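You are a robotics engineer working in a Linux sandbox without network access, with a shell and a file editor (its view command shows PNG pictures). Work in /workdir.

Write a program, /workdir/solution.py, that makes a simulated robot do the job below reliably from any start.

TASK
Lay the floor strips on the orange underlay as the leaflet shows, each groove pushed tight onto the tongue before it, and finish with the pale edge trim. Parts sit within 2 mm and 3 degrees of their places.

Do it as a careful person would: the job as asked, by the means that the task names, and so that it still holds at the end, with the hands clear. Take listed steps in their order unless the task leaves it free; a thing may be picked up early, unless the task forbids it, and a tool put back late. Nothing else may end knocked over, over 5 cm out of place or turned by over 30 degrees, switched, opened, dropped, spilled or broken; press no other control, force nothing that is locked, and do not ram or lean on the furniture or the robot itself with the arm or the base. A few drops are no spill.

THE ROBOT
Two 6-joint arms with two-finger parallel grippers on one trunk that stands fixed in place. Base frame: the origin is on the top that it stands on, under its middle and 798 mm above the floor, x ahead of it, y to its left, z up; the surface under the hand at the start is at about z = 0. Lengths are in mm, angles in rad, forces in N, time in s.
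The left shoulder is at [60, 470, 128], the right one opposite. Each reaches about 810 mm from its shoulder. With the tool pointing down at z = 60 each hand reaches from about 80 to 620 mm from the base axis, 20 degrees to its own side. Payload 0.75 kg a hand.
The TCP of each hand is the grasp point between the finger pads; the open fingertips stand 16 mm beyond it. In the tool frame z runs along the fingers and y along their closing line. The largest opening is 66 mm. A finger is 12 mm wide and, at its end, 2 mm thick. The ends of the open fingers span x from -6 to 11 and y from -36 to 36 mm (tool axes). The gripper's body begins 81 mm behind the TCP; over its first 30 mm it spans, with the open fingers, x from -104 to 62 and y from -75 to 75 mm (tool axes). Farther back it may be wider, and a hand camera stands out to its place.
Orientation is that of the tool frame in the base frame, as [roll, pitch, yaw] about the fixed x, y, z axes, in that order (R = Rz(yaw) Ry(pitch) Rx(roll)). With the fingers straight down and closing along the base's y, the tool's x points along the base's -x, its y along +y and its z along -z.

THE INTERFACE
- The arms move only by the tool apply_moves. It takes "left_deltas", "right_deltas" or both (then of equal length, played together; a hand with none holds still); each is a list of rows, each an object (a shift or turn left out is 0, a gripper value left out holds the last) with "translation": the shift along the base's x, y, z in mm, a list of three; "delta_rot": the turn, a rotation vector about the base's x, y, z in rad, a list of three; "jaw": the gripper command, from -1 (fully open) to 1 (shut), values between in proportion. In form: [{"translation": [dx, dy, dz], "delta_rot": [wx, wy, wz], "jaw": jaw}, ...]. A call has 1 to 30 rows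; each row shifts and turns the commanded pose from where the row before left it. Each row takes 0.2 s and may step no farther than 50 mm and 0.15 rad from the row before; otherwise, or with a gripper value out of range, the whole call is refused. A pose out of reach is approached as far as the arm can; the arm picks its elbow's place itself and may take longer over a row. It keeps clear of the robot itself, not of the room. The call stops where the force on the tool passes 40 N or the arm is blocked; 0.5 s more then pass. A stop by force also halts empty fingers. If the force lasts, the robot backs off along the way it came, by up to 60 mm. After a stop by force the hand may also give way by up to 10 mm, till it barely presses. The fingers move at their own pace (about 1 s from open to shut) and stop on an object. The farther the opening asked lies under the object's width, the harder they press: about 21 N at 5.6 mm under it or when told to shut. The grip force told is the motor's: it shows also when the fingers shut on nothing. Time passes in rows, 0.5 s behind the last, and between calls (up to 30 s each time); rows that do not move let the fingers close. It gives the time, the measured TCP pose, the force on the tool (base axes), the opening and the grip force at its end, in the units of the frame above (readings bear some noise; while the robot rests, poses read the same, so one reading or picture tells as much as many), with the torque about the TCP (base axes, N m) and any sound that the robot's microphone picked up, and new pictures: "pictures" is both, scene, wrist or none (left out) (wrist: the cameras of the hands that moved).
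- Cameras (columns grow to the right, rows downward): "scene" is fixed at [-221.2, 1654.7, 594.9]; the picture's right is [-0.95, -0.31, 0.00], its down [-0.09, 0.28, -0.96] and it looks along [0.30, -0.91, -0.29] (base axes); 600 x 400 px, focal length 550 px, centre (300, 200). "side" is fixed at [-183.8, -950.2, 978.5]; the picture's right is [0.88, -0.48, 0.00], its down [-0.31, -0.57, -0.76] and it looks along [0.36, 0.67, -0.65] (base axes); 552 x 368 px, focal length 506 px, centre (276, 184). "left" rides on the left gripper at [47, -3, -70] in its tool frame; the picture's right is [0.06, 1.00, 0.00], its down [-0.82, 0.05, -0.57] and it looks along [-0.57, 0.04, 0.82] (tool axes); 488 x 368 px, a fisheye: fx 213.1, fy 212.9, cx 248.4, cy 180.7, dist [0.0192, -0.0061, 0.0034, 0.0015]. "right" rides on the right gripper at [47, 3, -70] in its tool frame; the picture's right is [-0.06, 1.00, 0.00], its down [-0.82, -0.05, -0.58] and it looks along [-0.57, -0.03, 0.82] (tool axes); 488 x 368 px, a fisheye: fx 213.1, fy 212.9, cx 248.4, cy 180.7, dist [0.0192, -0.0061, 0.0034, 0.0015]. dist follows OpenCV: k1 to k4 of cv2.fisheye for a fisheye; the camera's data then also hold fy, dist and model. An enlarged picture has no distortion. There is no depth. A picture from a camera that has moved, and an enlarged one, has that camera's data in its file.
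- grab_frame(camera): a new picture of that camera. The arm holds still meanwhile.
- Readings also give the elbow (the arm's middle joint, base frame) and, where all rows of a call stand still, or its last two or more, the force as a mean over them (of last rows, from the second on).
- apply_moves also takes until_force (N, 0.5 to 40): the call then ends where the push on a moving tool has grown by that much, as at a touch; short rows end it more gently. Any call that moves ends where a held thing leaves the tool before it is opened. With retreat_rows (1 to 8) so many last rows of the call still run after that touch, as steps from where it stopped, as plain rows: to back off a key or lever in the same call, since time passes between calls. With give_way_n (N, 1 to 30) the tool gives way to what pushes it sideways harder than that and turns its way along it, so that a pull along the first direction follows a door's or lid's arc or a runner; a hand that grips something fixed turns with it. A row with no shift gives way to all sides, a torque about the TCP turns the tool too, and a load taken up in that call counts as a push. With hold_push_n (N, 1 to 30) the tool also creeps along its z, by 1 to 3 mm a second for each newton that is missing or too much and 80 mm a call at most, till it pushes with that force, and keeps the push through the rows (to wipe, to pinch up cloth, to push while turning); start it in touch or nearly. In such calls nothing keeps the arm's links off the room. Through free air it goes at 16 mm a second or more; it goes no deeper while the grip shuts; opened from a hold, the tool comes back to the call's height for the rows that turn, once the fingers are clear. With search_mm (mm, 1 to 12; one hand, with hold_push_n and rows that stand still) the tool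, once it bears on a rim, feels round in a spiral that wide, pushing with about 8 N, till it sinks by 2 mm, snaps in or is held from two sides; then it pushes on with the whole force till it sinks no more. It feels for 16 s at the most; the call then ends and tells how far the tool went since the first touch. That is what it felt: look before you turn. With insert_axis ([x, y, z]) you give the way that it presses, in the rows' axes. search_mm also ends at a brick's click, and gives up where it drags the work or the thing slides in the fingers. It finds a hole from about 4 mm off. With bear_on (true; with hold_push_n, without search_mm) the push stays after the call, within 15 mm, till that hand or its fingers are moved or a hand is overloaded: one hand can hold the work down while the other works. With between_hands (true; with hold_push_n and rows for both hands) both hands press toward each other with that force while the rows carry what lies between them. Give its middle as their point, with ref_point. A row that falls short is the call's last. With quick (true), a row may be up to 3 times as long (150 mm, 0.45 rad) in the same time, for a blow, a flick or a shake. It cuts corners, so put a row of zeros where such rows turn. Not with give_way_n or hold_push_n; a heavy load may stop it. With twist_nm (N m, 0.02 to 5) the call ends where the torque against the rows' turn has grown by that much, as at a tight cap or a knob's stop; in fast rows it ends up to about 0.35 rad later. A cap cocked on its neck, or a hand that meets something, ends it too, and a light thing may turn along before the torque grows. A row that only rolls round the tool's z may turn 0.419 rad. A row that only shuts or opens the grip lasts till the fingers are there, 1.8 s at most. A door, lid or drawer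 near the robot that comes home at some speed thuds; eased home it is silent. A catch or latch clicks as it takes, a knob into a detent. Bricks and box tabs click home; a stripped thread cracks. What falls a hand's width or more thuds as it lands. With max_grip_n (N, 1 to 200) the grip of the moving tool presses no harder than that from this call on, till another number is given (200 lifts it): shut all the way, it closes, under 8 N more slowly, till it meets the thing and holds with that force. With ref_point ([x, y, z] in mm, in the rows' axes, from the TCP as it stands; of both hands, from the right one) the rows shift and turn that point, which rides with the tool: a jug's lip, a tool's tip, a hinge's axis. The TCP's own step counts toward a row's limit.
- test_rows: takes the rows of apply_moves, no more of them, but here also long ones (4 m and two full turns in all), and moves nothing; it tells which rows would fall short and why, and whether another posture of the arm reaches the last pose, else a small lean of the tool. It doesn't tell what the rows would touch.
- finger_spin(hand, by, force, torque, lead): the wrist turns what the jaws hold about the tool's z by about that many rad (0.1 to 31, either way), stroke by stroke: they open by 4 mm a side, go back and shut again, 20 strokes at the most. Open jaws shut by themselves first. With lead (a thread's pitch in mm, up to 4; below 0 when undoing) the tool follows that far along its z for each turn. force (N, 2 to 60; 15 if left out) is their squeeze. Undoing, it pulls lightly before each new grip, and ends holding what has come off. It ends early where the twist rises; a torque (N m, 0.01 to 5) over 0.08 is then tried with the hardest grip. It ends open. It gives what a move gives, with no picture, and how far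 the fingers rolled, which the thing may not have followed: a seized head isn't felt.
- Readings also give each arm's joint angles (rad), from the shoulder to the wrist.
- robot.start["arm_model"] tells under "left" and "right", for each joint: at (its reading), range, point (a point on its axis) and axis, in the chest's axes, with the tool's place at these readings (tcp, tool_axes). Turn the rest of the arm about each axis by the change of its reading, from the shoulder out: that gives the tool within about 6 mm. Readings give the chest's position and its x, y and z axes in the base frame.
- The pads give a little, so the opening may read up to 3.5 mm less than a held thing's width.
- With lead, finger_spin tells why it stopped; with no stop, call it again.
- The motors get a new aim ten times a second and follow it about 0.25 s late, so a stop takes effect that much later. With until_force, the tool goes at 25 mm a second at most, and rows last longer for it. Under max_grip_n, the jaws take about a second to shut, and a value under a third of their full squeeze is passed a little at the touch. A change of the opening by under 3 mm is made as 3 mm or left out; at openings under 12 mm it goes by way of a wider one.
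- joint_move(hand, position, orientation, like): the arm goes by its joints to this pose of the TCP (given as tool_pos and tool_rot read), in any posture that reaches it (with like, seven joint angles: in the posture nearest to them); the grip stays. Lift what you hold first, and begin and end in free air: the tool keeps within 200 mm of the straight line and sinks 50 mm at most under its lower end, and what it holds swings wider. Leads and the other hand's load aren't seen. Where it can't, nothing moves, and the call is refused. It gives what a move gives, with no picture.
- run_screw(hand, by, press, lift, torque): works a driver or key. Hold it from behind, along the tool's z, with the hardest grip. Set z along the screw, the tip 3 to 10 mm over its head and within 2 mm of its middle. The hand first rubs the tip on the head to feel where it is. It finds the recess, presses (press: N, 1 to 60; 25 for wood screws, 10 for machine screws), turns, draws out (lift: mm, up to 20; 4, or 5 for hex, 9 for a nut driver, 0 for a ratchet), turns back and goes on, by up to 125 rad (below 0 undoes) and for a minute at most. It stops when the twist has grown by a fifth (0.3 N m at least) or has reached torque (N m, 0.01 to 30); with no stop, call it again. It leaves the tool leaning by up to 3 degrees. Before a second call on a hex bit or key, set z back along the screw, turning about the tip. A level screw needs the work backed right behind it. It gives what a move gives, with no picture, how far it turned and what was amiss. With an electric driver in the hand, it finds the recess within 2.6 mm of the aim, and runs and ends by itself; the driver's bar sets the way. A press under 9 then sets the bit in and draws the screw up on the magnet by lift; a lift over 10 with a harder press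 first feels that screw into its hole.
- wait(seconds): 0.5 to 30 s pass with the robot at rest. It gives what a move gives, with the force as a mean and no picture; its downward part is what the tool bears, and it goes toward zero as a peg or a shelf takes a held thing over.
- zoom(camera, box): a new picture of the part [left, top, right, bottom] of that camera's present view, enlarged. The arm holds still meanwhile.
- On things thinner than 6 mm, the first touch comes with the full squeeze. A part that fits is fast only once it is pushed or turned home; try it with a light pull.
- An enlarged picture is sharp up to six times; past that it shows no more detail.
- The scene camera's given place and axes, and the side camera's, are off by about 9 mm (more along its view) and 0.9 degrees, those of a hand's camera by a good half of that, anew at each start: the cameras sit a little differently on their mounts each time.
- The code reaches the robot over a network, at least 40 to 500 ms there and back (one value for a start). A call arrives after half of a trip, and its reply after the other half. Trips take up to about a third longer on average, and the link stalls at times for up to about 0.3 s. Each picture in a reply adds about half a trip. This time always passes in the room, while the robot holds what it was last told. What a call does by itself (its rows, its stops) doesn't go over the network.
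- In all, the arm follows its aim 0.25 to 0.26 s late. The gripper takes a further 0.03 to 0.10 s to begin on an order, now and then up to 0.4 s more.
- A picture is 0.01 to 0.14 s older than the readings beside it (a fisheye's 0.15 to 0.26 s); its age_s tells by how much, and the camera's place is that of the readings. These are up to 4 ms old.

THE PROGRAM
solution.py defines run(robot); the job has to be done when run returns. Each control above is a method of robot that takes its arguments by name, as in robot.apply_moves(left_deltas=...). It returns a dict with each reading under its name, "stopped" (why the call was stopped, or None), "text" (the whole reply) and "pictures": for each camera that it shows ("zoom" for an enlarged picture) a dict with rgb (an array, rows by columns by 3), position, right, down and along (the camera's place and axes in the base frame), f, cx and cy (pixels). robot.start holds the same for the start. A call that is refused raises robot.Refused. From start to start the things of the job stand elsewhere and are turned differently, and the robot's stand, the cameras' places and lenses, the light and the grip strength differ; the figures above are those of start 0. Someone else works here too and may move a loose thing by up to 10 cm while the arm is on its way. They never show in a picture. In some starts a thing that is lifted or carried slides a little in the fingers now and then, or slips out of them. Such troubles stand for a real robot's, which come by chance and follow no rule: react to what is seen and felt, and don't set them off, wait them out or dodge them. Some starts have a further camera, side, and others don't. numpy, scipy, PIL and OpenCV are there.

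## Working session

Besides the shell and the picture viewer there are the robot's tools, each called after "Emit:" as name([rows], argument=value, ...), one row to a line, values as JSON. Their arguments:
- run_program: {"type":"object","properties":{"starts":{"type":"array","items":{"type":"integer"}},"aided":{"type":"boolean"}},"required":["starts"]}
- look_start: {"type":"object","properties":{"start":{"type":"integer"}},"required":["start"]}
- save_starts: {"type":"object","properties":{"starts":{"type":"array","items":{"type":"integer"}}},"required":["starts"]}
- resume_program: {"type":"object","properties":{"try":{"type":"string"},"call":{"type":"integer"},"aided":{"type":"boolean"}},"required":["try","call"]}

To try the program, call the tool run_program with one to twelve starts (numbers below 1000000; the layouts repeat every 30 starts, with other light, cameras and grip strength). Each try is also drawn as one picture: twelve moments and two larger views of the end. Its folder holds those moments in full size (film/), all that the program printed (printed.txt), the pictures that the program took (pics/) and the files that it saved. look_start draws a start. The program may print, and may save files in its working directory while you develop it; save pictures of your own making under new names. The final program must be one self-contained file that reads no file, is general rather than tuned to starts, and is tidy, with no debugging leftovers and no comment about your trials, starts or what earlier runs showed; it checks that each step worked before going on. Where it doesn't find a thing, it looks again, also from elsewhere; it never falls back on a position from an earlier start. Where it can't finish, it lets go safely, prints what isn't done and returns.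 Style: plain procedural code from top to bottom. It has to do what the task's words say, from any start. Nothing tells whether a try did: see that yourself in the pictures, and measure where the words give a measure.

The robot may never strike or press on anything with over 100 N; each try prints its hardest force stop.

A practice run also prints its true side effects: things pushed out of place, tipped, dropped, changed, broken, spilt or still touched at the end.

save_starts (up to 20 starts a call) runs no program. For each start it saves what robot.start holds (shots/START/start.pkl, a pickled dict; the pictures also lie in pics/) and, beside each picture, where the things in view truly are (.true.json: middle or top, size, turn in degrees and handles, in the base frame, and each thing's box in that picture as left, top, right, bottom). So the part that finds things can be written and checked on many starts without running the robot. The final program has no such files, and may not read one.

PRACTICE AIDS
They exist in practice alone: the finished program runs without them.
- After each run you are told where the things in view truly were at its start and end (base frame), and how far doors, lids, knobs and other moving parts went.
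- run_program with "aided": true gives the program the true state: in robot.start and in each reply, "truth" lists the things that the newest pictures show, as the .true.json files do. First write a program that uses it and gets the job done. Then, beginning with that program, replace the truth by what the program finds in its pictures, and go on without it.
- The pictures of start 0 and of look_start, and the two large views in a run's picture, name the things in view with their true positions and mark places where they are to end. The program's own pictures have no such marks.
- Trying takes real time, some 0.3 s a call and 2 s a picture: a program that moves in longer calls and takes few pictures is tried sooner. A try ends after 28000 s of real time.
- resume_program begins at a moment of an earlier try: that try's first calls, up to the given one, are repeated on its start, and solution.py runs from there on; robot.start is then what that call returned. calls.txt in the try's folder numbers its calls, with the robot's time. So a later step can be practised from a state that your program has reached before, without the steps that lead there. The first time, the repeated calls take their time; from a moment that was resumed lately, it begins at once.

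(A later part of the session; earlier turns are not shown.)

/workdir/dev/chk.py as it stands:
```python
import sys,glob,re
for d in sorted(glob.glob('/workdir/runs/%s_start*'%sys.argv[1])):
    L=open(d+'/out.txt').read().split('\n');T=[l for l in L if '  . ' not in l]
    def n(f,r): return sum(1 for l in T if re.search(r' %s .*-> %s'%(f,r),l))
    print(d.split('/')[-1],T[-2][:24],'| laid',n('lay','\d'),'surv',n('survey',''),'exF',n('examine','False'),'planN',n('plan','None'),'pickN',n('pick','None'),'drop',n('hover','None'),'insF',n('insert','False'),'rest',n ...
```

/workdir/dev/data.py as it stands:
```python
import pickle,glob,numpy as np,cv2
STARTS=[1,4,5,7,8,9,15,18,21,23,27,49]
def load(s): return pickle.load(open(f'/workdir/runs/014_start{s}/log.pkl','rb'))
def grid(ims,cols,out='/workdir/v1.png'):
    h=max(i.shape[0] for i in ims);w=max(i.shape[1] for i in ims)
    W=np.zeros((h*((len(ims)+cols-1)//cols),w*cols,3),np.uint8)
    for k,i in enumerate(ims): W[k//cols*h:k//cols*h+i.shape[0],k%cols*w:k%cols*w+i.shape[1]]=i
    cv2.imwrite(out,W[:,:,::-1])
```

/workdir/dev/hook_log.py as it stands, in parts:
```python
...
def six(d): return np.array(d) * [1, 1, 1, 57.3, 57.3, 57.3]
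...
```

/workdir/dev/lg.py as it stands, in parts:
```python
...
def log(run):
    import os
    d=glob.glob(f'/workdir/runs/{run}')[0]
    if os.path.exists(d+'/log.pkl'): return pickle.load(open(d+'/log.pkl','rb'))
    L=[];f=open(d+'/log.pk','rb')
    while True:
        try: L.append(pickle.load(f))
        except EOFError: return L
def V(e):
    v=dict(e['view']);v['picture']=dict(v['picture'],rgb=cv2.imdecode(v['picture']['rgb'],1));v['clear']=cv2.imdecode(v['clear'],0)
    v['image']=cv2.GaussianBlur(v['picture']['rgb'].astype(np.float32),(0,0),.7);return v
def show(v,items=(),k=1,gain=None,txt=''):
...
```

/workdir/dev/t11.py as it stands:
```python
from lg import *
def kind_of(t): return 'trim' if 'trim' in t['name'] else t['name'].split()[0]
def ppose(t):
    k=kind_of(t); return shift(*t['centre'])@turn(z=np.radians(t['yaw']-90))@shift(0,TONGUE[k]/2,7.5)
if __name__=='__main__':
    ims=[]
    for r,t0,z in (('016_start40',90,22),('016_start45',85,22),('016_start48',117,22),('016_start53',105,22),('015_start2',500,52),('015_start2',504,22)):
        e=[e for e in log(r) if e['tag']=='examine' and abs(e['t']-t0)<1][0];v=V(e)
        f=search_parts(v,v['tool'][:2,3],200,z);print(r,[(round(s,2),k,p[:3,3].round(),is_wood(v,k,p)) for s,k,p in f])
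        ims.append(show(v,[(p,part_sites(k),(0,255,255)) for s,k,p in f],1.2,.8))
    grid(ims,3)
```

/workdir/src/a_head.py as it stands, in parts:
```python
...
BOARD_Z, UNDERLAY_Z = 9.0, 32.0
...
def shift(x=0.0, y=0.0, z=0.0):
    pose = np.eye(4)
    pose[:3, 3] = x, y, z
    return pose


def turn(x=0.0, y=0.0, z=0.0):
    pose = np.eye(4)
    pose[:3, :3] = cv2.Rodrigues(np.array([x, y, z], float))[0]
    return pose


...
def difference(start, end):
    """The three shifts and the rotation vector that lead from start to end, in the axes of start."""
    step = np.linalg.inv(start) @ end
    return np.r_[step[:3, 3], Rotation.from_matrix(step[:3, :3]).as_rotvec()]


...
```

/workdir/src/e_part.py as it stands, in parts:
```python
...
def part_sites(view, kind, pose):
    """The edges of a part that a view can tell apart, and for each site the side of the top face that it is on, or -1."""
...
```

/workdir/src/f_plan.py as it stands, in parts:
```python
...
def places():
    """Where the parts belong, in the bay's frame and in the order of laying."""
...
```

```bash
cd /workdir; python3 -W ignore dev/chk.py 019; ls runs/019_start126; cat > dev/fin.py <<'EOF'
from t11 import *
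def truth_parts(T):
    b=[t for t in T if 'bay' in t['name']][0]
    bay=shift(*b['centre'][:2],UNDERLAY_Z)@turn(z=np.radians(b['yaw']))
    return bay,[(kind_of(t),ppose(t),t) for t in T if 'strip' in t['name'] or 'trim' in t['name']]
if __name__=='__main__':
  for d in sorted(glob.glob('/workdir/runs/%s*'%sys.argv[1])):
    L=log(d.split('/')[-1]);T=[e['truth'] for e in L if e['truth']]
    if len(sys.argv)>2: print(T[-1][:2])
    bay,P=truth_parts(T[-1]);s=''
    for pl in places():
        ds=[six(difference(bay@pl['pose'],p)) for k,p,t in P if k==pl['kind']]
        if not ds: s+=' ?';continue
        dd=min(ds,key=lambda x:np.hypot(*x[:2]))
        s+=' (%.1f %.1f %.1f)'%(dd[0],dd[1],dd[5]) if np.hypot(*dd[:2])<20 else ' -'
    print(d[-3:],s)
EOF
cd dev; python3 fin.py 019_start126 v | cut -c1-900; python3 fin.py 019
```

```text
019_start120 t709 END cpu 46.73490682 | laid 11 surv 2 exF 0 planN 0 pickN 4 drop 0 insF 1 rest 1 rowF 0 seamN 0 gap> 0 STOP 1 bayF 4 
019_start121 t914 END cpu 73.97374423 | laid 11 surv 2 exF 2 planN 0 pickN 1 drop 0 insF 4 rest 4 rowF 0 seamN 0 gap> 0 STOP 0 bayF 3 
019_start122 t964 END cpu 68.03112219 | laid 11 surv 2 exF 0 planN 0 pickN 2 drop 2 insF 5 rest 2 rowF 0 seamN 0 gap> 0 STOP 2 bayF 4 
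019_start123 t788 END cpu 47.80404035 | laid 11 surv 2 exF 0 planN 0 pickN 0 drop 1 insF 1 rest 3 rowF 0 seamN 0 gap> 0 STOP 3 bayF 3 
019_start124 t1639 END cpu 426.038318 | laid 9 surv 6 exF 16 planN 0 pickN 8 drop 3 insF 3 rest 3 rowF 0 seamN 0 gap> 0 STOP 3 bayF 5 
019_start125 t996 END cpu 120.2728302 | laid 11 surv 3 exF 2 planN 0 pickN 10 drop 0 insF 0 rest 0 rowF 0 seamN 0 gap> 0 STOP 1 bayF 3 
019_start126 t857 END cpu 40.70879566 | laid 11 surv 2 exF 0 planN 0 pickN 0 drop 0 insF 0 rest 0 rowF 0 seamN 0 gap> 0 STOP 1 bayF 3 
019_start127 t1096 END cpu 116.767124 | laid 11 surv 3 exF 3 planN 0 pickN 3 drop 0 insF 3 rest 1 rowF 0 seamN 0 gap> 1 STOP 3 bayF 2 
019_start128 t980 END cpu 54.42386110 | laid 11 surv 2 exF 0 planN 0 pickN 1 drop 0 insF 0 rest 3 rowF 0 seamN 0 gap> 0 STOP 0 bayF 5 
019_start129 t1192 END cpu 60.3400585 | laid 4 surv 2 exF 0 planN 0 pickN 4 drop 0 insF 48 rest 17 rowF 0 seamN 1 gap> 0 STOP 0 bayF 0 
019_start130 t870 END cpu 66.68326642 | laid 11 surv 2 exF 0 planN 0 pickN 1 drop 0 insF 3 rest 5 rowF 0 seamN 0 gap> 0 STOP 0 bayF 8 
019_start131 t1099 END cpu 61.9834642 | laid 2 surv 2 exF 1 planN 0 pickN 1 drop 0 insF 54 rest 18 rowF 0 seamN 1 gap> 0 STOP 0 bayF 0 
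calls.txt
film
film.png
log.pk
out.txt
pics
printed.txt
solution.py
[{'name': 'sample bay', 'centre': [351.0, -29.0, 36.0], 'size': [312.0, 265.0, 53.0], 'yaw': -90.0, 'tilt': 0, 'foot_top_z': [9.0, 62.0]}, {'name': 'long floor strip', 'centre': [282.0, -28.0, 40.0], 'size': [50.0, 140.0, 15.0], 'yaw': -1.0, 'tilt': 0, 'foot_top_z': [32.0, 47.0]}]
126  (0.0 1.0 0.0) (0.0 0.0 0.0) (-1.0 1.0 0.0) (-1.0 0.0 0.0) (1.0 0.0 0.0) (-1.0 0.0 0.0) (-1.0 0.0 0.0) (-1.0 -0.0 -1.0) (-1.0 -1.0 -1.0) (1.0 0.0 0.0) (1.0 -2.0 -1.0)
120  (-1.4 -0.4 0.0) (-0.9 1.0 0.0) (-1.0 -0.0 0.0) (-0.9 0.3 0.0) (1.3 1.4 0.0) (0.0 -0.5 0.0) (-0.4 1.1 0.0) (0.5 -0.1 0.0) (-0.4 0.4 0.0) (-0.2 1.8 0.0) (1.9 0.7 0.0)
121  (-0.2 0.8 -0.0) (-0.2 0.2 -0.0) (-0.4 0.2 -0.0) (-0.4 1.0 -0.0) (-0.4 0.8 -0.0) (-0.6 0.8 -0.0) (-0.6 0.2 -0.0) (-0.8 0.1 -0.0) (-0.8 1.0 -0.0) (-0.8 0.8 -0.0) (0.8 1.0 -0.0)
122  (-1.0 1.0 0.0) (-1.0 1.0 0.0) (-1.0 1.0 0.0) (-1.0 1.0 0.0) (-1.0 1.0 0.0) (-1.0 1.0 0.0) (-1.0 1.0 0.0) (-1.0 1.0 0.0) (-1.0 1.0 0.0) (1.0 1.0 0.0) (1.0 1.0 0.0)
123  (-1.0 1.0 0.0) (-1.0 1.0 0.0) (-1.0 1.0 0.0) (0.0 1.0 0.0) (0.0 1.0 0.0) (0.0 1.0 0.0) (0.0 1.0 0.0) (-1.0 1.0 0.0) (-1.0 1.0 0.0) (-1.0 1.0 0.0) (0.0 1.0 0.0)
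124  (-1.1 0.1 0.0) (-0.7 1.3 0.0) (-1.3 -0.2 0.0) (-0.9 0.0 0.0) (0.4 1.3 0.0) (-0.2 -0.2 0.0) (0.2 1.0 0.0) (-0.5 -0.5 1.0) (-0.1 0.7 0.0) - -
125  (-0.2 1.1 0.0) (-0.3 0.0 0.0) (0.0 1.0 0.0) (-0.3 0.2 0.0) (-0.5 0.4 0.0) (-0.3 0.4 0.0) (-0.2 0.3 0.0) (-1.0 0.4 0.0) (-0.2 0.5 0.0) (-0.4 0.8 0.0) (0.6 0.2 0.0)
126  (0.0 1.0 0.0) (0.0 0.0 0.0) (-1.0 1.0 0.0) (-1.0 0.0 0.0) (1.0 0.0 0.0) (-1.0 0.0 0.0) (-1.0 0.0 0.0) (-1.0 -0.0 -1.0) (-1.0 -1.0 -1.0) (1.0 0.0 0.0) (1.0 -2.0 -1.0)
127  (0.0 1.0 0.0) (0.0 0.0 0.0) (0.0 1.0 0.0) (0.0 1.0 0.0) (1.0 0.0 0.0) (0.0 1.0 0.0) (0.0 0.0 0.0) (-1.0 1.0 0.0) (-0.0 1.0 0.0) (1.0 0.0 0.0) (1.0 1.0 0.0)
128  (-1.2 1.1 0.0) (-0.6 0.3 0.0) (-1.4 0.8 0.0) (-1.0 1.0 0.0) (-0.5 0.2 0.0) (-0.3 0.8 0.0) (-0.8 0.9 0.0) (-1.6 1.5 0.0) (-1.1 0.6 0.0) (-0.7 0.8 0.0) (-1.2 0.5 0.0)
129  (0.4 0.5 -1.0) (-0.6 -0.4 0.0) (-0.3 0.7 0.0) (-0.2 -1.0 -1.0) (0.8 -0.7 0.0) - - - - - -
130  (-1.4 -0.1 -0.0) (-0.7 0.6 -0.0) (-0.9 0.1 -0.0) (-1.3 -0.0 -0.0) (0.2 1.1 -0.0) (-1.0 0.5 -0.0) (-0.2 0.2 -0.0) (-0.5 0.6 -0.0) (-1.0 0.5 -0.0) (0.6 0.7 -0.0) (0.6 0.5 -0.0)
131  (0.4 -0.3 0.0) (0.7 1.4 0.0) (3.0 -0.6 0.0) - - - - - - - -
```

```bash
cd /workdir && grep -n -E ' lay | STOP|seam_gap' runs/019_start126/out.txt | cut -c1-200 | tail -12; awk '/ lay .*70.0 -20.5/{c++} c>=2' runs/019_start126/out.txt | sed -E 's/ +/ /g' | awk '/lies_in_row/{p=1} p; /push_home/{p=0}' | cut -c1-130 | head -48
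```

```text
322:t504 lay {long [-70.0 -20.5 15.0 y0]} -> 0.00 #289 v63 cpu3
370:t577   seam_gap right {long [70.0 -20.5 15.0 y0]} {long [317.1 -96.4 49.7 y-90] s1.00} -> 0.00 #330 v70 cpu0
372:t577 lay {long [70.0 -20.5 15.0 y0]} -> 0.00 #330 v70 cpu2
419:t640   seam_gap left {short [-105.0 -65.5 15.0 y0]} {short [270.0 77.1 49.4 y-89] s1.00} -> 0.00 #369 v77 cpu0
421:t640 lay {short [-105.0 -65.5 15.0 y0]} -> 0.00 #369 v77 cpu2
466:t707   seam_gap right {long [0.0 -65.5 15.0 y0]} {long [270.6 -27.2 49.0 y-90] s1.00} -> 0.00 #407 v84 cpu0
468:t707 lay {long [0.0 -65.5 15.0 y0]} -> 0.00 #407 v84 cpu2
516:t776   seam_gap left {short [105.0 -65.5 15.0 y0]} {short [267.2 -131.0 49.6 y-90] s1.00} -> 0.00 #447 v91 cpu0
518:t776 lay {short [105.0 -65.5 15.0 y0]} -> 0.00 #447 v91 cpu2
551:t828    STOP None ["left hand out of reach, approached as far as the arm can: row 1 (row 1: the arm can't take that pose from this posture; short by 0.0 mm and 0.052 rad)"] [228.3 -27.8 53.8 y90] 
567:t851   seam_gap left {trim [0.0 -102.0 15.0 y0]} {trim [229.2 -27.3 51.4 y-90] s1.00} -> 0.00 #492 v101 cpu0
569:t851 lay {trim [0.0 -102.0 15.0 y0]} -> 0.00 #492 v101 cpu3
t620 lies_in_row left {short [-105.0 -65.5 15.0 y0]} {short [268.8 76.9 47.0 y-90] s1.00} -> True #355 v75 cpu0
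t625 . l f [229.6 75.7 74. ] err [-0.1 0.4 -1.3] [0.1 0.3 0.1] F [ 1.7 -0. 1.9] op 0.0
t627 . l f [229.6 75.7 52. ] err [-0.4 0. -0.7] [-0. -0.1 -0. ] F [ 0.5 -0.3 1.1] op 0.0
t628 . l T [250.4 75.8 52. ] err [ 1.5 -0.1 1.8] [-0.1 -0.2 -0. ] F [-5.6 -4.1 -0.7] op 0.0
t630 . l T [252.4 75.8 52. ] err [ 1.7 -0.1 2.5] [-0.1 -0.2 -0.1] F [-6.3 -2.3 -0.4] op 0.0
t631 . l T [254.4 75.9 52. ] err [1.8 0.1 2.1] [-0.1 -0.2 -0.1] F [-6.6 -3.3 -0.3] op 0.0
t632 . l T [256.4 75.9 52. ] err [1.2 0.1 2.2] [-0.1 -0.2 -0.1] F [-4.7 -2.8 -0.6] op 0.0
t633 . l T [258.4 75.9 52. ] err [ 1. -1.3 2.2] [-0.1 -0.1 0.2] F [-6.4 -5. 0.6] op 0.0
t634 . l T [260.4 75.9 52. ] err [ 1.3 -3.3 2. ] [ 0.1 -0.1 0.3] F [-7.2 -6.8 -0.4] op 0.0
t636 . l f [251.1 74.5 54. ] err [-0.2 0.4 0.4] [-0. 0. 0.] F [ 6.8 3.3 -1.9] op 0.0
t640 . bay [-0.5 -0.1 -0.1] True
t640 . fit [-0.9 0.3 3.9 0.2 0.1 0.3] s0.77 m19.6 True
t640 . fit [ 1.6 8.1 -0.2 0.1 0.2 0.1] s0.73 m17.5 True
t640 . fit [ 0.1 0.2 1.7 -0. -0.1 0.1] s0.22 m4.5 False
t640 seam_gap left {short [-105.0 -65.5 15.0 y0]} {short [270.0 77.1 49.4 y-89] s1.00} -> 0.00 #369 v77 cpu0
t640 push_home left {short [-105.0 -65.5 15.0 y0]} {short [270.0 77.1 49.4 y-89] s1.00} -> 0.00 #369 v77 cpu0
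t688 lies_in_row right {long [0.0 -65.5 15.0 y0]} {long [269.2 -27.5 47.0 y-90] s1.00} -> True #393 v82 cpu0
t692 . r f [230.2 -28.6 74. ] err [-0.8 -0.4 -1.6] [ 0.1 -0.1 0. ] F [-2. 0.7 1.9] op 0.0
t694 . r f [230.2 -28.6 52. ] err [ 0.7 -0.1 -1. ] [ 0. -0.2 -0.1] F [-1.6 0.7 3. ] op 0.0
t696 . r T [250.8 -28.5 52. ] err [-0.6 -0.4 1.4] [ 0.1 -0. -0.1] F [ 5.2 -4.2 0. ] op 0.0
t697 . r T [252.8 -28.5 52. ] err [-0. 0.1 1.5] [ 0.1 0.1 -0. ] F [ 6.6 -5.1 0. ] op 0.0
t698 . r T [254.8 -28.5 52. ] err [-0.6 -0.8 1.3] [ 0.1 0.1 -0. ] F [ 7.6 -5.7 0.8] op 0.0
t700 . r T [256.8 -28.5 52. ] err [-1. -0.4 1.6] [ 0.2 0.1 -0. ] F [ 8.7 -5.6 0.2] op 0.0
t701 . r T [258.8 -28.5 52. ] err [-1. -1.6 1.7] [ 0.2 0. -0.1] F [ 7.6 -5. 1.7] op 0.0
t702 . r T [260.8 -28.5 52. ] err [-1.3 -3.6 1.7] [ 0.3 0. -0.2] F [ 8.1 -5.8 0.6] op 0.0
t703 . r f [251.2 -27.2 53.7] err [ 1.6 -0.9 -0.3] [ 0.1 0. -0.1] F [-6.6 3.8 0. ] op 0.0
t707 . bay [ 0.2 -0.4 0.2] True
t707 . fit [-1.5 -0.2 1.4 0.3 -0.1 -0. ] s0.72 m33.2 True
t707 . fit [-1.7 8.7 1.5 0.4 -0.3 0.1] s0.74 m31.0 True
t707 . fit [-1.9 17.6 0.3 0.1 -0.4 0.1] s0.64 m26.6 True
t707 seam_gap right {long [0.0 -65.5 15.0 y0]} {long [270.6 -27.2 49.0 y-90] s1.00} -> 0.00 #407 v84 cpu0
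t707 push_home right {long [0.0 -65.5 15.0 y0]} {long [270.6 -27.2 49.0 y-90] s1.00} -> 0.00 #407 v84 cpu0
t756 lies_in_row left {short [105.0 -65.5 15.0 y0]} {short [269.4 -133.0 47.0 y-90] s1.00} -> True #433 v89 cpu0
t761 . l f [ 226.8 -127.3 74.1] err [1.4 0.1 1.2] [-0. 0. -0.1] F [0.7 0.2 2.5] op 0.0
t763 . l f [ 226.8 -127.3 52.1] err [ 0.7 -0.3 3.2] [-0.1 0. 0.1] F [ 2.6 -0.5 2. ] op 0.0
t764 . l f [ 226.8 -127.3 52.1] err [ 0.4 -1.1 1.7] [ 0.3 -0.1 -0. ] F [3.9 1.3 1. ] op 0.0
t766 . l T [ 251. -127.2 52.1] err [-1.5 -0.2 0.3] [ 0.1 0.2 -0. ] F [-9.7 -3.3 -0.6] op 0.0
t767 . l T [ 253. -127.1 52.1] err [-1.2 -1.7 0.4] [0.1 0.1 0.1] F [-8.3 -4.2 -0.4] op 0.0
t769 . l T [ 255. -127.1 52.1] err [-0.6 -1.9 0.4] [0.3 0.1 0.1] F [-9.8 -6.3 0.7] op 0.0
t770 . l T [ 257. -127.1 52.1] err [ 0.5 -3.3 0.5] [0.3 0.1 0.1] F [-10.5 -5.8 0.6] op 0.0
t771 . l T [ 259. -127.1 52.1] err [ 0.6 -5.2 0.4] [0.5 0.2 0.1] F [-11.2 -7.3 -0.1] op 0.0
t772 . l f [ 247.8 -127.8 52.6] err [-0.9 0.4 -1.3] [-0.3 -0.2 0. ] F [11.6 4.6 -0.2] op 0.0
t776 . bay [-0.9 -1.8 -0.1] True
t776 . fit [ 0.8 -0.4 0.6 0. 0.3 -0.2] s0.73 m18.2 True
t776 . fit [0.9 8.6 0.4 0. 0.1 0. ] s0.72 m16.6 True
t776 . fit [ 0.6 -3.9 0.7 0.1 0.2 -0.2] s0.20 m0.2 False
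t776 seam_gap left {short [105.0 -65.5 15.0 y0]} {short [267.2 -131.0 49.6 y-90] s1.00} -> 0.00 #447 v91 cpu0
t776 push_home left {short [105.0 -65.5 15.0 y0]} {short [267.2 -131.0 49.6 y-90] s1.00} -> 0.00 #447 v91 cpu0
```

```bash
cd /workdir/dev && cat > s1.py <<'EOF'
from lg import *
L=log(sys.argv[1]);ims=[]
for i in map(int,sys.argv[2:]):
    e=L[i];v=V(e);print(i,e['tag'],e['t'],v['picture']['rgb'].shape)
    im=v['picture']['rgb'];im=cv2.resize(im,(640,int(640*im.shape[0]/im.shape[1])));im=np.clip(255*(im/255.)**.8,0,255).astype(np.uint8)
    o=np.zeros((484,640,3),np.uint8);o[:min(484,len(im))]=im[:484];cv2.putText(o,'%d %s'%(i,e['tag']),(4,14),0,.5,(255,255,255));ims.append(o)
grid(ims,3 if len(ims)>4 else 2)
EOF
python3 s1.py 019_start126 76 77 84 91 100 101; sed -n 551,567p ../runs/019_start126/out.txt | sed -E 's/ +/ /g'| cut -c1-130
```

```text
76 seam_gap 639.9 (368, 488, 3)
77 zoom 639.9 (488, 488, 3)
84 zoom 707.2 (488, 488, 3)
91 zoom 776.4 (488, 488, 3)
100 seam_gap 851.3 (368, 488, 3)
101 zoom 851.3 (488, 488, 3)
t828 STOP None ["left hand out of reach, approached as far as the arm can: row 1 (row 1: the arm can't take that pose from this po
t830 bring left {trim [365.3 176.9 31.8 y-180] s1.00} {trim [0.0 -102.0 15.0 y0]} [-0.1 0.0 1.6 y180] None -> True #476 v98 cpu1
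t832 . fit [ 0.2 -1.2 4.4 -0.3 -0.7 -0.4] s0.56 m31.1 True
t832 lies_in_row left {trim [0.0 -102.0 15.0 y0]} {trim [230.4 -27.1 47.0 y-90] s1.00} -> True #478 v99 cpu0
t838 . l f [202.3 -28.2 76. ] err [ 0.5 -0.2 -1.5] [ 0. -0. -0.2] F [1.2 0.4 2.7] op 0.0
t839 . l f [202.3 -28.2 54. ] err [-0.1 -0. -0.7] [0. 0.1 0.1] F [-0.5 -0.4 1.6] op 0.0
t841 . l T [225.5 -28.1 54. ] err [ 0.1 -0.3 2.4] [ 0.1 -0.3 0.1] F [-9.9 -4.2 0.6] op 0.0
t842 . l T [227.5 -28.1 54. ] err [ 0.3 -0.7 2.6] [ 0.1 -0.4 0.2] F [-7.7 -5.3 -0.1] op 0.0
t844 . l T [229.5 -28.1 54. ] err [ 0.4 -0.7 3. ] [ 0.1 -0.4 0.1] F [-9.3 -4.7 0.3] op 0.0
t845 . l T [231.5 -28.1 54. ] err [ 0.7 -1.9 3.1] [ 0.2 -0.2 0.1] F [-11.3 -4.9 1.1] op 0.0
t846 . l T [233.5 -28.1 54. ] err [ 0.8 -3.8 3. ] [ 0.3 -0.2 0.3] F [-13.1 -6. 2.6] op 0.0
t847 . l f [223.8 -28.9 57. ] err [-0.5 0. -1.2] [ 0.1 -0. -0. ] F [9.5 3.5 0. ] op 0.0
t851 . bay [0.1 2.3 0. ] True
t851 . fit [ 0.2 -2.7 4.7 0. -0.2 -0.6] s0.56 m30.7 True
t851 . fit [ 0.1 6.3 4.8 0.1 -0.2 -0.6] s0.57 m30.3 True
t851 . fit [ 0.1 5.5 0.4 -0.1 -0.1 0.1] s0.22 m9.1 False
t851 seam_gap left {trim [0.0 -102.0 15.0 y0]} {trim [229.2 -27.3 51.4 y-90] s1.00} -> 0.00 #492 v101 cpu0
```

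View /workdir/v1.png

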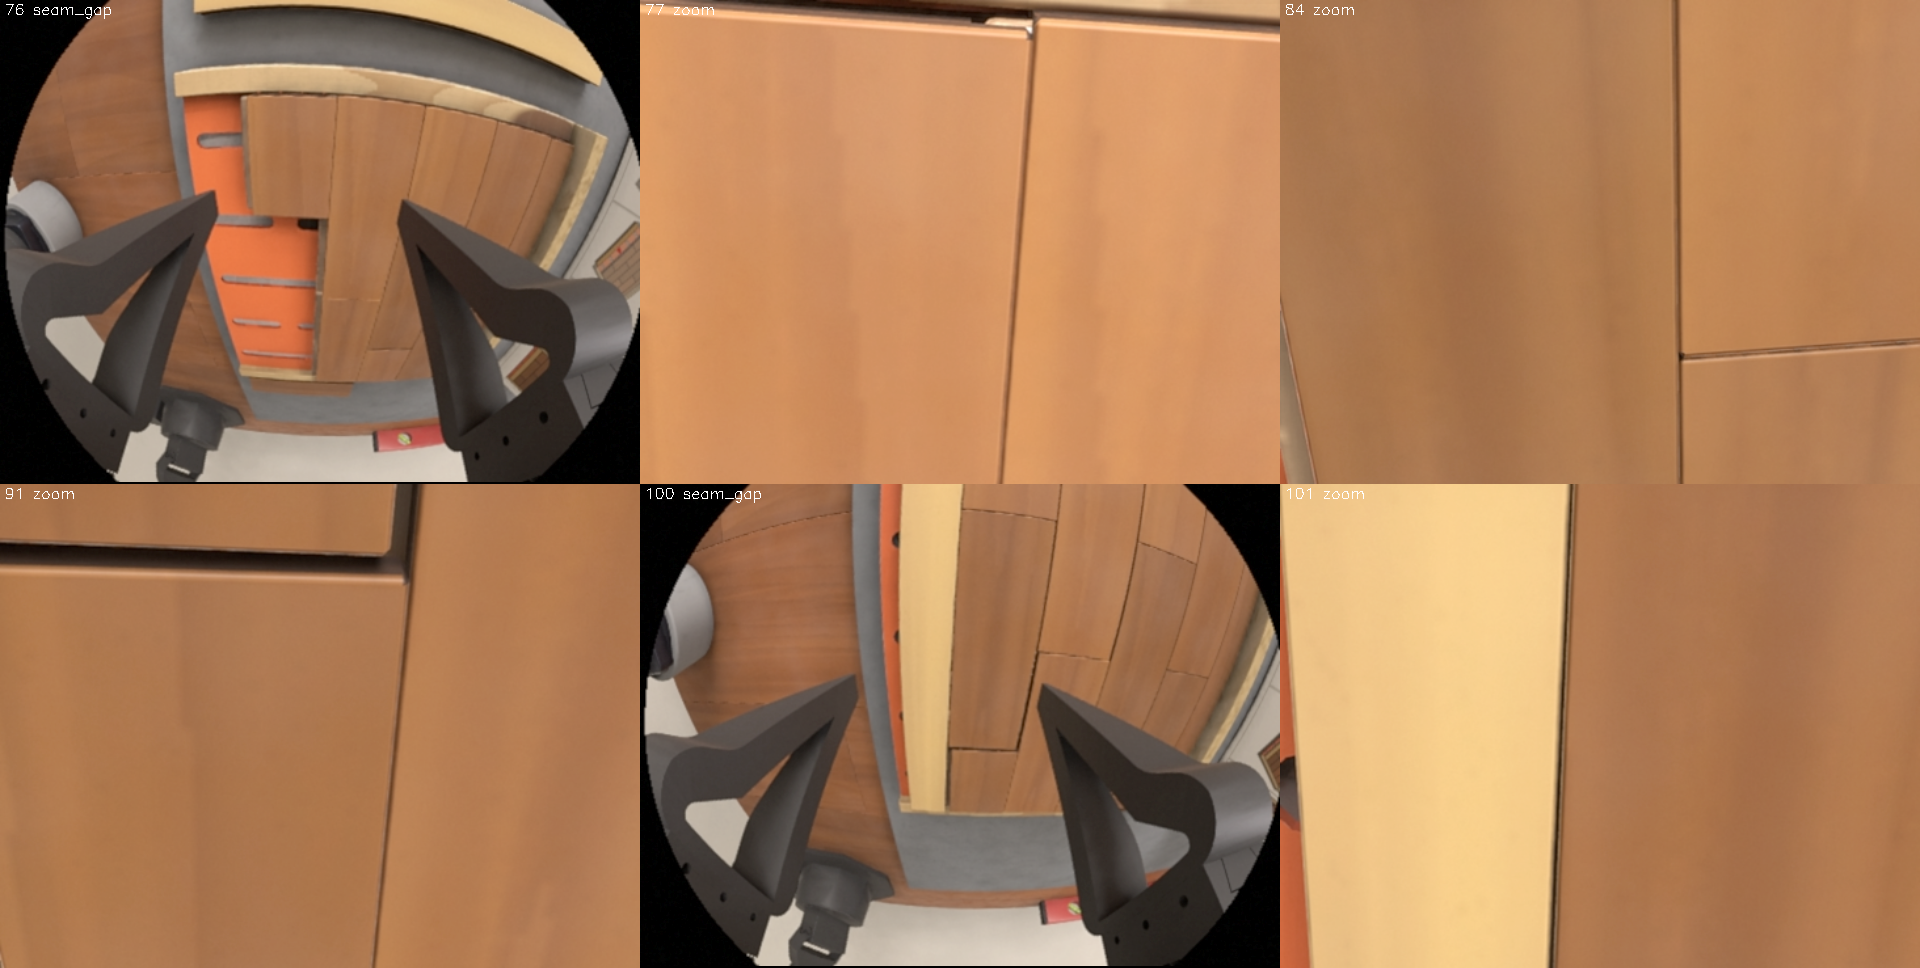

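```bash
cd /workdir && for r in 120 122 123 124 125 127; do echo == $r; grep -B1 -A2 STOP runs/019_start$r/out.txt | grep -v -E '^--| fit ' | sed -E 's/ +/ /g; s/out of reach, approached as far as the arm can//' | cut -c1-170; done
```

```text
== 120
t440 . r f [ 283.9 -352.7 24.7] err [1.2 1.2 5.1] [ 0.4 0.7 -0.7] F [ 2.6 -8.3 24.9] op 61.0
t441 STOP stopped in row 1 (right hand): the force on the tool passed its limit at 47 N (the readings are from after the stop); the commanded pose is now the measured one
t441 . r T [ 283.9 -352.7 19.6] err [ 1.8 1.2 10.2] [ 0.5 0.9 -1.2] F [ 2.1 -0.8 9.1] op 61.6
t442 pick right {long [283.1 -355.5 24.2 y-179] s1.00} [-0.0 -2.5 2.0 y180] -> [-1.8 -2.5 7.3 y180] #325 v72 cpu0
== 122
t547 . r T [311. -94.8 57.1] err [ 1.6 0.2 -0.1] [-0.2 0.4 0.3] F [ 8.2 -3.7 -1. ] op 48.0
t549 STOP stopped in row 1 (right hand): the held thing left the tool; the commanded pose is now the measured one [] [310.8 -94.0 57.3 y-90] op 14.0
t549 . r T [311. -92.8 57.1] err [ 1.2 -0.2 0.2] [-0.2 0.3 0.2] F [-1.6 0.8 0. ] op 14.0
t549 insert right {long [70.0 -20.5 15.0 y0]} [0.3 -2.8 1.3 y0] -> False #354 v70 cpu0
t747 pick right {long [460.2 -247.5 24.7 y-179] s1.00} [-0.0 -2.5 2.0 y180] -> [1.5 -2.5 0.1 y180] #469 v99 cpu0
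t755 STOP stopped in row 23 (right hand): the held thing left the tool; the commanded pose is now the measured one [] [342.3 -118.0 96.6 y-165] op 0.0
t755 hover right {long [0.0 -65.5 15.0 y0]} [1.5 -2.5 0.1 y180] [6.0 -83.5 20.0 y0] -> None #471 v99 cpu0
t755 bring right {long [460.2 -247.5 24.7 y-179] s1.00} {long [0.0 -65.5 15.0 y0]} [1.5 -2.5 0.1 y180] None -> False #471 v99 cpu0
== 123
t313 . l T [304.7 318.9 19. ] err [-0.3 0.7 8. ] [-0.1 -0.5 -0.3] F [-6.6 -9.2 27.9] op 62.0
t314 STOP stopped in row 1 (left hand): the force on the tool passed its limit at 41 N (the readings are from after the stop); the commanded pose is now the measured one 
t314 pick left {short [303.8 317.7 20.5 y156] s1.00} [0.0 -2.5 2.0 y-0] -> [0.4 -2.5 5.6 y-0] #205 v48 cpu0
t316 STOP stopped in row 5 (left hand): the held thing left the tool; the commanded pose is now the measured one [] [309.2 324.2 103.3 y157] op 0.0
t316 hover left {short [105.0 24.5 15.0 y0]} [0.4 -2.5 5.6 y-0] [-80.0 -90.0 15.0 y0] -> None #206 v48 cpu0
t316 rest left {short [105.0 24.5 15.0 y0]} [0.4 -2.5 5.6 y-0] [-80.0 -90.0 15.0 y0] -> None #206 v48 cpu0
t328 . l f [310.2 322.9 23.2] err [ 0.1 -0.3 3.7] [-0. -0.1 -0.3] F [-2.6 -5.3 26.3] op 62.0
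t329 STOP stopped in row 1 (left hand): the force on the tool passed its limit at 44 N (the readings are from after the stop); the commanded pose is now the measured one 
t329 . l T [310.2 322.9 19.5] err [ 0.3 -0.3 7.5] [-0.1 -0.4 -0.7] F [-1.3 -0.6 5.1] op 62.0
t331 pick left {short [308.0 322.2 24.3 y157] s1.00} [0.0 -2.5 2.0 y-0] -> [-0.1 -2.5 5.7 y-0] #216 v51 cpu0
== 124
t144 pick right {long [456.1 -248.9 21.5 y-179] s1.00} [-36.7 -2.5 2.2 y180] -> [-34.9 -2.5 2.6 y180] #90 v28 cpu0
t150 STOP stopped in row 15 (right hand): the held thing left the tool; the commanded pose is now the measured one [] [446.7 -82.7 99.8 y-106] op 0.0
t150 hover right {long [70.0 69.5 15.0 y0]} [-34.9 -2.5 2.6 y180] [76.0 51.5 23.8 y0] -> None #92 v28 cpu0
t150 bring right {long [456.1 -248.9 21.5 y-179] s1.00} {long [70.0 69.5 15.0 y0]} [-34.9 -2.5 2.6 y180] None -> False #92 v28 cpu0
t321 pick right {long [283.8 -330.5 25.2 y-178] s1.00} [-2.4 -2.5 2.4 y180] -> [-2.3 -2.5 1.8 y180] #221 v57 cpu0
t325 STOP stopped in row 7 (right hand): the held thing left the tool; the commanded pose is now the measured one [] [307.9 -253.4 97.8 y-42] op 0.0
t325 hover right {long [0.0 24.5 15.0 y0]} [-2.3 -2.5 1.8 y180] [6.0 6.5 20.0 y0] -> None #223 v57 cpu0
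t325 bring right {long [283.8 -330.5 25.2 y-178] s1.00} {long [0.0 24.5 15.0 y0]} [-2.3 -2.5 1.8 y180] None -> False #223 v57 cpu0
t588 pick left {short [480.8 389.5 23.7 y-117] s1.00} [-0.0 -2.5 2.0 y180] -> [0.8 -2.5 -0.7 y180] #402 v93 cpu0
t593 STOP stopped in row 11 (left hand): the held thing left the tool; the commanded pose is now the measured one [] [329.7 77.1 97.9 y10] op 0.0
t593 hover left {short [-105.0 -65.5 15.0 y0]} [0.8 -2.5 -0.7 y180] [-80.0 0.0 30.0 y180] -> None #404 v93 cpu0
t593 rest left {short [-105.0 -65.5 15.0 y0]} [0.8 -2.5 -0.7 y180] [-80.0 0.0 30.0 y180] -> None #404 v93 cpu0
== 125
t89 . r T [ 254.2 -240.2 23. ] err [0.6 0.3 7. ] [-0.5 -0.4 -0.3] F [ 3.7 -11.3 27.8] op 62.5
t90 STOP stopped in row 1 (right hand): the force on the tool passed its limit at 44 N (the readings are from after the stop); the commanded pose is now the measured one 
t91 pick right {long [292.2 -244.0 23.5 y180] s1.00} [36.7 -2.5 2.2 y-0] -> None #50 v20 cpu0
== 127
t205 . r T [ 339.5 -453.7 21.5] err [ 3. -0.8 5.9] [-0.6 0.1 0.1] F [ 1.6 -7.1 24.9] op 60.4
t207 STOP stopped in row 1 (right hand): the force on the tool passed its limit at 40 N (the readings are from after the stop); the commanded pose is now the measured one
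t207 pick right {long [341.5 -454.8 22.9 y-89] s1.00} [-0.0 -2.5 2.0 y180] -> [0.7 -2.5 4.4 y180] #111 v32 cpu0
t326 . r f [ 299.1 -322.2 24. ] err [0.3 1.2 5.6] [ 0.4 0.4 -0.6] F [ 4.2 -5.2 24.9] op 60.4
t328 STOP stopped in row 1 (right hand): the force on the tool passed its limit at 48 N (the readings are from after the stop); the commanded pose is now the measured one
t328 . r T [ 299.1 -322.2 18.4] err [ 1.2 1.4 11.3] [ 0.5 0.9 -0.7] F [ 1.7 -0.3 2.3] op 61.6
t330 pick right {long [298.9 -325.6 23.5 y-178] s1.00} [-0.0 -2.5 2.0 y180] -> [-0.7 -2.5 7.9 y180] #192 v46 cpu0
t548 . r T [ 463.3 -446.9 20.3] err [0.1 1.9 9.5] [0.2 0.1 0.3] F [-1.2 -6.5 32.1] op 63.5
t549 STOP stopped in row 1 (right hand): the force on the tool passed its limit at 40 N (the readings are from after the stop); the commanded pose is now the measured one
t550 pick right {long [460.2 -447.4 23.0 y115] s1.00} [-0.0 -2.5 2.0 y180] -> None #319 v70 cpu0
```

```bash
cd /workdir && for r in 129 131; do echo == $r; grep -B6 -A9 -E 'seam_gap.*None' runs/019_start$r/out.txt | sed -E 's/ +/ /g' | cut -c1-150; done
```

```text
== 129
t443 . l T [192.2 -51.8 52.4] err [ 0.6 -1. 0.4] [ 0.1 0.1 -0. ] F [ 2.6 -10. 0.8] op 0.0
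t444 . l T [192.3 -53.8 52.4] err [ 0.4 -0.3 0.5] [-0. 0.1 -0. ] F [ 3. -10.7 -0.5] op 0.0
t444 . l T [192.4 -55.8 52.4] err [ 0.4 -0.8 0.5] [ 0.1 -0. -0. ] F [ 3.4 -11.9 0.5] op 0.0
t446 . l T [192.4 -57.8 52.4] err [ 0.6 -2.4 0.4] [ 0.5 -0.1 -0.2] F [ 3.4 -16.3 1.6] op 0.0
t446 . l T [192.5 -59.8 52.4] err [ 0.8 -4.3 0.4] [ 0.9 -0.2 -0.3] F [ 4.8 -21.1 3.2] op 0.0
t448 . l f [191.4 -49.5 52.9] err [ 0.4 0.4 -0.3] [-0. -0. -0.1] F [-2.7 10.9 0.1] op 0.0
t448 seam_gap left {short [105.0 24.5 15.0 y0]} {short [190.2 -69.7 46.0 y-178] s1.00} -> None #296 v57 cpu0
t448 push_home left {short [105.0 24.5 15.0 y0]} {short [190.2 -69.7 46.0 y-178] s1.00} -> None #296 v57 cpu0
t458 . fit [ 0.1 -0.1 0.2 0. -0.1 0.1] s0.78 m23.4 True
t458 . fit [-0.1 0. 0.4 0.1 0.4 -0. ] s0.70 m17.5 True
t458 . fit [ 0.3 0.5 0.3 -0.2 0.4 -0.2] s0.85 m25.5 True
t458 . fit [-0.4 -0.5 0.1 -0. -0.5 -0. ] s0.85 m17.8 True
t458 tongue_side right { } {short [189.8 -85.5 48.2 y-180] s1.00} -> True #301 v59 cpu0
t458 examine {short [190.2 -69.7 46.0 y-178] s1.00} -> True #301 v59 cpu2
t458 plan {short [189.4 -85.9 48.7 y-180] s1.00} {short [105.0 24.5 15.0 y0]} -> (right [0.0 -2.5 2.0 y-0] None) #301 v59 cpu0
t468 . r f [189.4 -83.4 77.7] err [ 0.1 -0.4 -0.9] [-0.5 0.1 0.4] F [-0.5 -1. 3. ] op 61.6
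== 131
t254 . l T [186.1 -45.1 52.4] err [-0.6 -1.2 2.7] [ 0.5 -0. 0.1] F [ 3.3 -11.2 0.4] op 0.0
t255 . l T [186. -43.1 52.4] err [-0.5 -1.2 3. ] [ 0.4 -0. 0.1] F [ 2.1 -10.9 0.5] op 0.0
t256 . l T [185.8 -41.1 52.4] err [-0.6 -0.9 3.2] [ 0.4 -0.1 0.2] F [ 3.3 -11.7 -0.1] op 0.0
t257 . l T [185.7 -39.1 52.4] err [-0.8 -1.6 3.2] [ 0.5 -0.1 0.2] F [ 2.2 -12.8 0.3] op 0.0
t258 . l T [185.6 -37.1 52.4] err [-0.8 -3.1 3.7] [ 0.9 -0.2 0.3] F [ 3.3 -15.9 0.4] op 0.0
t259 . l f [185.4 -46.2 56.1] err [ 0.2 0.4 -0.6] [ 0.1 -0.1 -0.1] F [-2.5 9.9 -1.3] op 0.0
t259 seam_gap left {short [-105.0 24.5 15.0 y0]} {short [181.4 -36.9 46.8 y4] s1.00} -> None #166 v41 cpu0
t259 push_home left {short [-105.0 24.5 15.0 y0]} {short [181.4 -36.9 46.8 y4] s1.00} -> None #166 v41 cpu0
t293 examine {short [181.4 -36.9 46.8 y4] s1.00} -> False #176 v45 cpu20
t306 . fit [-0. -0.1 0.4 0.1 -0.2 0. ] s0.77 m23.1 True
t306 . fit [-0. 0.1 0.2 0.1 0. 0. ] s0.78 m18.6 True
t306 . fit [-0.4 0.4 -1.2 0.5 0. 0.1] s0.80 m24.3 True
t306 . fit [ 0.4 -0.4 -0.9 -0.4 0.2 0.1] s0.81 m17.7 True
t306 tongue_side left { } {short [428.8 426.1 22.7 y98] s1.00} -> True #180 v47 cpu0
t306 examine {short [425.7 425.3 25.3 y-79] s0.76} -> True #180 v47 cpu2
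t306 plan {short [428.6 425.6 21.9 y98] s1.00} {short [-105.0 24.5 15.0 y0]} -> (left [2.4 -2.5 2.4 y180] None) #180 v47 cpu0
```

```bash
cd /workdir && for r in 120 121 122 125 127 128 129 130 131; do echo == $r; grep -B3 -E ' pick .*-> None' runs/019_start$r/out.txt | grep -v '^--' | sed -E 's/ +/ /g' | awk '{ if ($2=="pick") print " <=",$1,$3,$4,$5,$6,$7,$8,$10,$13,$(NF-1); else if ($3=="fit") printf "%s %s %s %s %s %s %s %s %s %s|", $4,$5,$6,$7,$8,$9,$10,$11,$12,$13; else if ($2=="." && $5+0<1000) {sub(/.*err/,"e"); sub(/\] \[.*F/,"] F"); printf "%s |", $0} }' | cut -c1-260; done
```

```text
== 120
e [-0.4 0.9 -0.7] F [-0.1 0.6 1.9] op 62.1 |[ 0.1 2.5 0.1 -0.1 0.7 0.5] s0.15 m14.5 False| <= t128 right {long [282.0 -274.9 25.4 y-179] [-0.0 y180] v27
[ 0. -0.4 -2.8 -0. 0. 0. ] s0.74 m37.2|e [-1.2 0.1 -0.8] F [-0.4 -0.5 2.4] op 62.1 |e [1. 0.8 6.9] F [ 2. -2.2 15.3] op 61.3 | <= t138 right {long [452.9 -275.1 25.9 y178] [-0.0 y180] v30
e [-0.7 1. -1.4] F [-0.6 1. 2.5] op 62.1 |[-0.3 0.1 -1.3 0.3 0.1 -0. ] s0.77 m36.9 True|e [2. 1. 6.1] F [-0.4 -1.6 11.2] op 61.8 | <= t430 right {long [452.1 -194.8 24.9 y-179] [-0.0 y180] v69
e [ 0.8 -1.9 0.2] F [0.8 1.7 2. ] op 61.6 |e [ 0.1 -0.2 -0.7] F [ 2.2 -1.6 1.6] op 61.6 |e [1.8 0.9 6.1] F [ 2. -3.2 10.2] op 61.3 | <= t538 right {long [452.1 -195.0 24.9 y-179] [-0.0 y180] v86
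== 121
e [-0.3 -0.4 -2.4] F [-1.3 0.8 1.9] op 40.0 |[ 0. -1. -10.1 0.5 -0.4 -0.2] s0.54 m28.5 True| <= t768 left {trim [433.9 189.1 37.2 y180] [-0.0 y180] v115
== 122
[-0.9 -0.4 -1.3 0.4 -0.7 -1.4] s0.41 m21.3 True |e [0.6 1.4 5.2] F [ 1. -0.4 7.2] op 61.6 |e [1.2 1.5 9.5] F [-1. -0.7 20.2] op 61.0 | <= t569 right {long [330.1 -103.8 57.7 y-90] [-4.7 y180] v73
e [ 1.7 1.9 25.1] F [ 6.6 -3.5 35.9] op 59.5 |[ 0.3 1.5 -0.1 0.1 0.2 -0.7] s0.17 m1.4 False| <= t602 right {long [340.2 -103.9 13.3 y89] [0.0 y-0] v80
== 125
e [0.5 0.1 3.5] F [ 2.6 -5.5 15. ] op 62.3 |e [0.6 0.3 7. ] F [ 3.7 -11.3 27.8] op 62.5 | <= t91 right {long [292.2 -244.0 23.5 y180] [36.7 y-0] v20
e [0.1 0. 0.5] F [-0.3 0. 2.8] op 61.9 |[ 4.9 -12. 2.4 0. -0.4 -0.2] s0.21 m4.6 False| <= t283 right {long [293.8 -323.4 25.0 y-177] [2.4 y180] v44
e [-0.7 -0.8 0.9] F [1.2 0.1 3.7] op 61.9 |[-0.2 1.3 -1. 0.6 -0.9 0.1] s0.84 m27.2 True |e [ 5.4 5.6 11.8] F [-11.9 -2.2 22.7] op 60.2 | <= t713 left {short [399.9 260.1 24.6 y-178] [-12.0 y180] v97
e [-1.4 0.4 1. ] F [1.5 0.9 2.9] op 61.9 |[ 1.1 1. -2.3 0.4 0. 0.1] s0.83 m27.5 True|e [ 5.9 5.8 11.5] F [-14.2 -2.8 21.2] op 59.9 | <= t722 left {short [401.2 260.2 25.8 y-177] [-12.0 y180] v100
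e [-0.9 0.1 -0.1] F [1.3 0.9 2.7] op 61.9 |[ 1. 1. -3.1 0.1 0.1 -0.3] s0.80 m27.4 True|e [4.9 5.2 9.8] F [-11.5 -1. 19.1] op 60.0 | <= t732 left {short [401.3 261.1 26.0 y-176] [-12.0 y180] v103
e [-0.2 -0. -1.9] F [0.8 1. 3.6] op 61.9 |[ 0.1 0. -0.4 0.2 1.6 -0.1] s0.80 m27.8 True|e [3.4 4.7 7.8] F [-10.7 0.2 16.8] op 60.2 | <= t742 left {short [400.3 260.6 23.2 y-176] [-12.0 y180] v106
[ 0.1 -0.3 -3.7 -0.4 -0.1 0. ] s0.67 m16.3|e [ 2.1 1.4 12.5] F [ 5.6 -3.8 21.1] op 60.6 | <= t787 right {short [237.6 -53.1 52.1 y-172] [12.0 y180] v113
[ 1.3 -0.9 -5.4 -0.1 -0.6 0.3] s0.59 m12.8 True|e [ 1.1 0.4 13.4] F [ 7.6 -1.3 23.4] op 60.2 | <= t798 right {short [238.7 -52.8 54.2 y-173] [12.0 y180] v116
[-3. -2.3 -9.5 0.4 0.2 -0.2] s0.37 m3.7 False | <= t811 right {short [242.6 -55.5 50.2 y-172] [12.0 y180] v121
[ 0.9 -1.7 -0.1 -0. 0. 0.3] s0.31 m6.7 False| <= t824 right {short [241.9 -55.6 47.7 y-172] [14.4 y180] v126
== 127
e [ 1.3 -2.5 -0.4] F [0.5 1.9 2.3] op 61.9 |[-1.2 0.2 -2.1 0.3 -0.7 -0.7] s0.58 m22.0 False | <= t395 left {short [297.9 309.4 26.0 y176] [-8.4 y180] v53
e [-0.2 1.8 4.6] F [-1.7 -3. 21.1] op 62.7 |e [0.1 1.9 9.5] F [-1.2 -6.5 32.1] op 63.5 | <= t550 right {long [460.2 -447.4 23.0 y115] [-0.0 y180] v70
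e [-2. 0.1 -2. ] F [0.3 1.3 2.1] op 61.9 |[ 0.5 -0.5 0. 0.5 -0.3 -0. ] s0.70 m34.6|e [-0.6 -0.4 6.2] F [-0.6 -8.4 23.4] op 63.1 | <= t563 right {long [461.0 -448.7 21.8 y115] [-0.0 y180] v73
== 128
[ 0.5 0.3 11.4 -0.1 -3.8 0.2] s0.55 m23.7 True| <= t875 right {trim [213.2 17.2 62.0 y85] [-0.0 y180] v101
== 129
e [ 0.1 -0.4 -0.9] F [-0.5 -1. 3. ] op 61.6 |[ 0.7 0.8 -0.4 0. -0.1 0.4] s0.84 m25.3 True|e [ 1.1 1.9 13. ] F [ 0.7 3.9 32. ] op 62.7 | <= t470 right {short [189.4 -85.9 48.7 y-180] [0.0 y-0] v60
e [ 1.2 0.9 -2.8] F [-0.1 -0.7 2.6] op 61.6 |[-0.4 -0. 0.2 0.3 0.3 -0.2] s0.80 m24.2 True |e [ 0.4 2. 13.3] F [ 0.6 2.9 30.7] op 62.7 | <= t484 right {short [189.4 -85.4 47.9 y-179] [-0.0 y180] v63
e [ 0.2 -0.5 -1. ] F [-0.5 -1.5 3.4] op 61.6 |[-0.1 -0.3 -0.1 0.4 1. -0.2] s0.82 m23.9 True |e [ 0.5 0.6 13.1] F [ 2.2 4.7 30.9] op 63.1 | <= t495 right {short [189.3 -84.9 48.0 y-178] [-0.0 y180] v66
e [-0.4 0.5 -1.2] F [-1. -1. 2.3] op 61.6 |[-0.4 0.3 0.2 -0.4 -0. -0.1] s0.79 m23.3 True |e [-0.7 1.2 10.9] F [ 3.7 2.6 27.4] op 62.7 | <= t505 right {short [189.3 -84.1 49.5 y-179] [-0.0 y180] v69
== 130
e [ 0.1 -0. 0.7] F [1.1 0.2 2.5] op 62.0 |[ 0.1 4.6 -0.2 0. 0. -0.2] s0.05 m-10.1 False| <= t184 left {short [496.4 262.1 23.4 y-69] [2.4 y-0] v34
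== 131
e [-0.8 0.1 0.7] F [2. 0.2 2.8] op 62.0 |[ 1.1 -13.1 3.8 -0.4 -0.3 1.1] s0.20 m-5.7 False| <= t85 right {long [459.7 -323.1 24.1 y179] [-0.0 y180] v20
```

```bash
cd /workdir/dev && cat > s2.py <<'EOF'
from fin import *
ims=[]
for a in sys.argv[1:]:
    r,i=a.rsplit(':',1);L=log('*'+r)
    for i in map(int,i.split(',')):
        e=L[i];v=V(e);items=[]
        if e['fits']:
            f=max(e['fits'],key=lambda f:f['merit']);items=[(f['pose'],part_sites(v,f['kind'],f['pose'])[0],(0,255,255))]
        if e['truth'] and e['tag']!='zoom':
            near=sorted([t for t in e['truth'] if 'strip' in t['name'] or 'trim' in t['name']],key=lambda t:np.linalg.norm(t['centre'][:2]-v['tool'][:2,3]))[:2]
            print(r,i,e['tag'],v['tool'][:3,3].round(),[(t['name'][:4],t['centre'],t['yaw'],t['tilt']) for t in near])
        im=show(v,items,1.3,.8,'%s %d %s'%(r,i,e['tag']));o=np.zeros((478,634,3),np.uint8);im=im[:478,:634];o[:im.shape[0],:im.shape[1]]=im;ims.append(o)
grid(ims,3 if len(ims)>4 else 2)
EOF
python3 s2.py 019_start125:97,113 019_start127:53 019_start121:115 019_start128:101 019_start122:73
```

```text
019_start125 97 pick [411. 262.  55.] [('shor', [405.0, 258.0, 17.0], -89.0, 0), ('pale', [503.0, 280.0, 17.0], 5.0, 0)]
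019_start125 113 pick [226. -51.  82.] [('long', [298.0, -25.0, 40.0], 7.0, 0), ('long', [245.0, 39.0, 40.0], 7.0, 0)]
019_start127 53 pick [308. 309.  54.] [('shor', [293.0, 312.0, 17.0], -95.0, 0), ('pale', [281.0, 226.0, 17.0], 83.0, 0)]
019_start121 115 pick [434. 189.  64.] [('pale', [428.0, 188.0, 17.0], -90.0, 0), ('long', [399.0, 66.0, 40.0], -91.0, 0)]
019_start128 101 pick [211.  17.  90.] [('pale', [207.0, 14.0, 63.0], 175.0, 4), ('shor', [181.0, 9.0, 40.0], 85.0, 0)]
019_start122 73 pick [328. -99.  88.] [('long', [313.0, -109.0, 61.0], -90.0, 90), ('shor', [373.0, -133.0, 40.0], 0.0, 0)]
```

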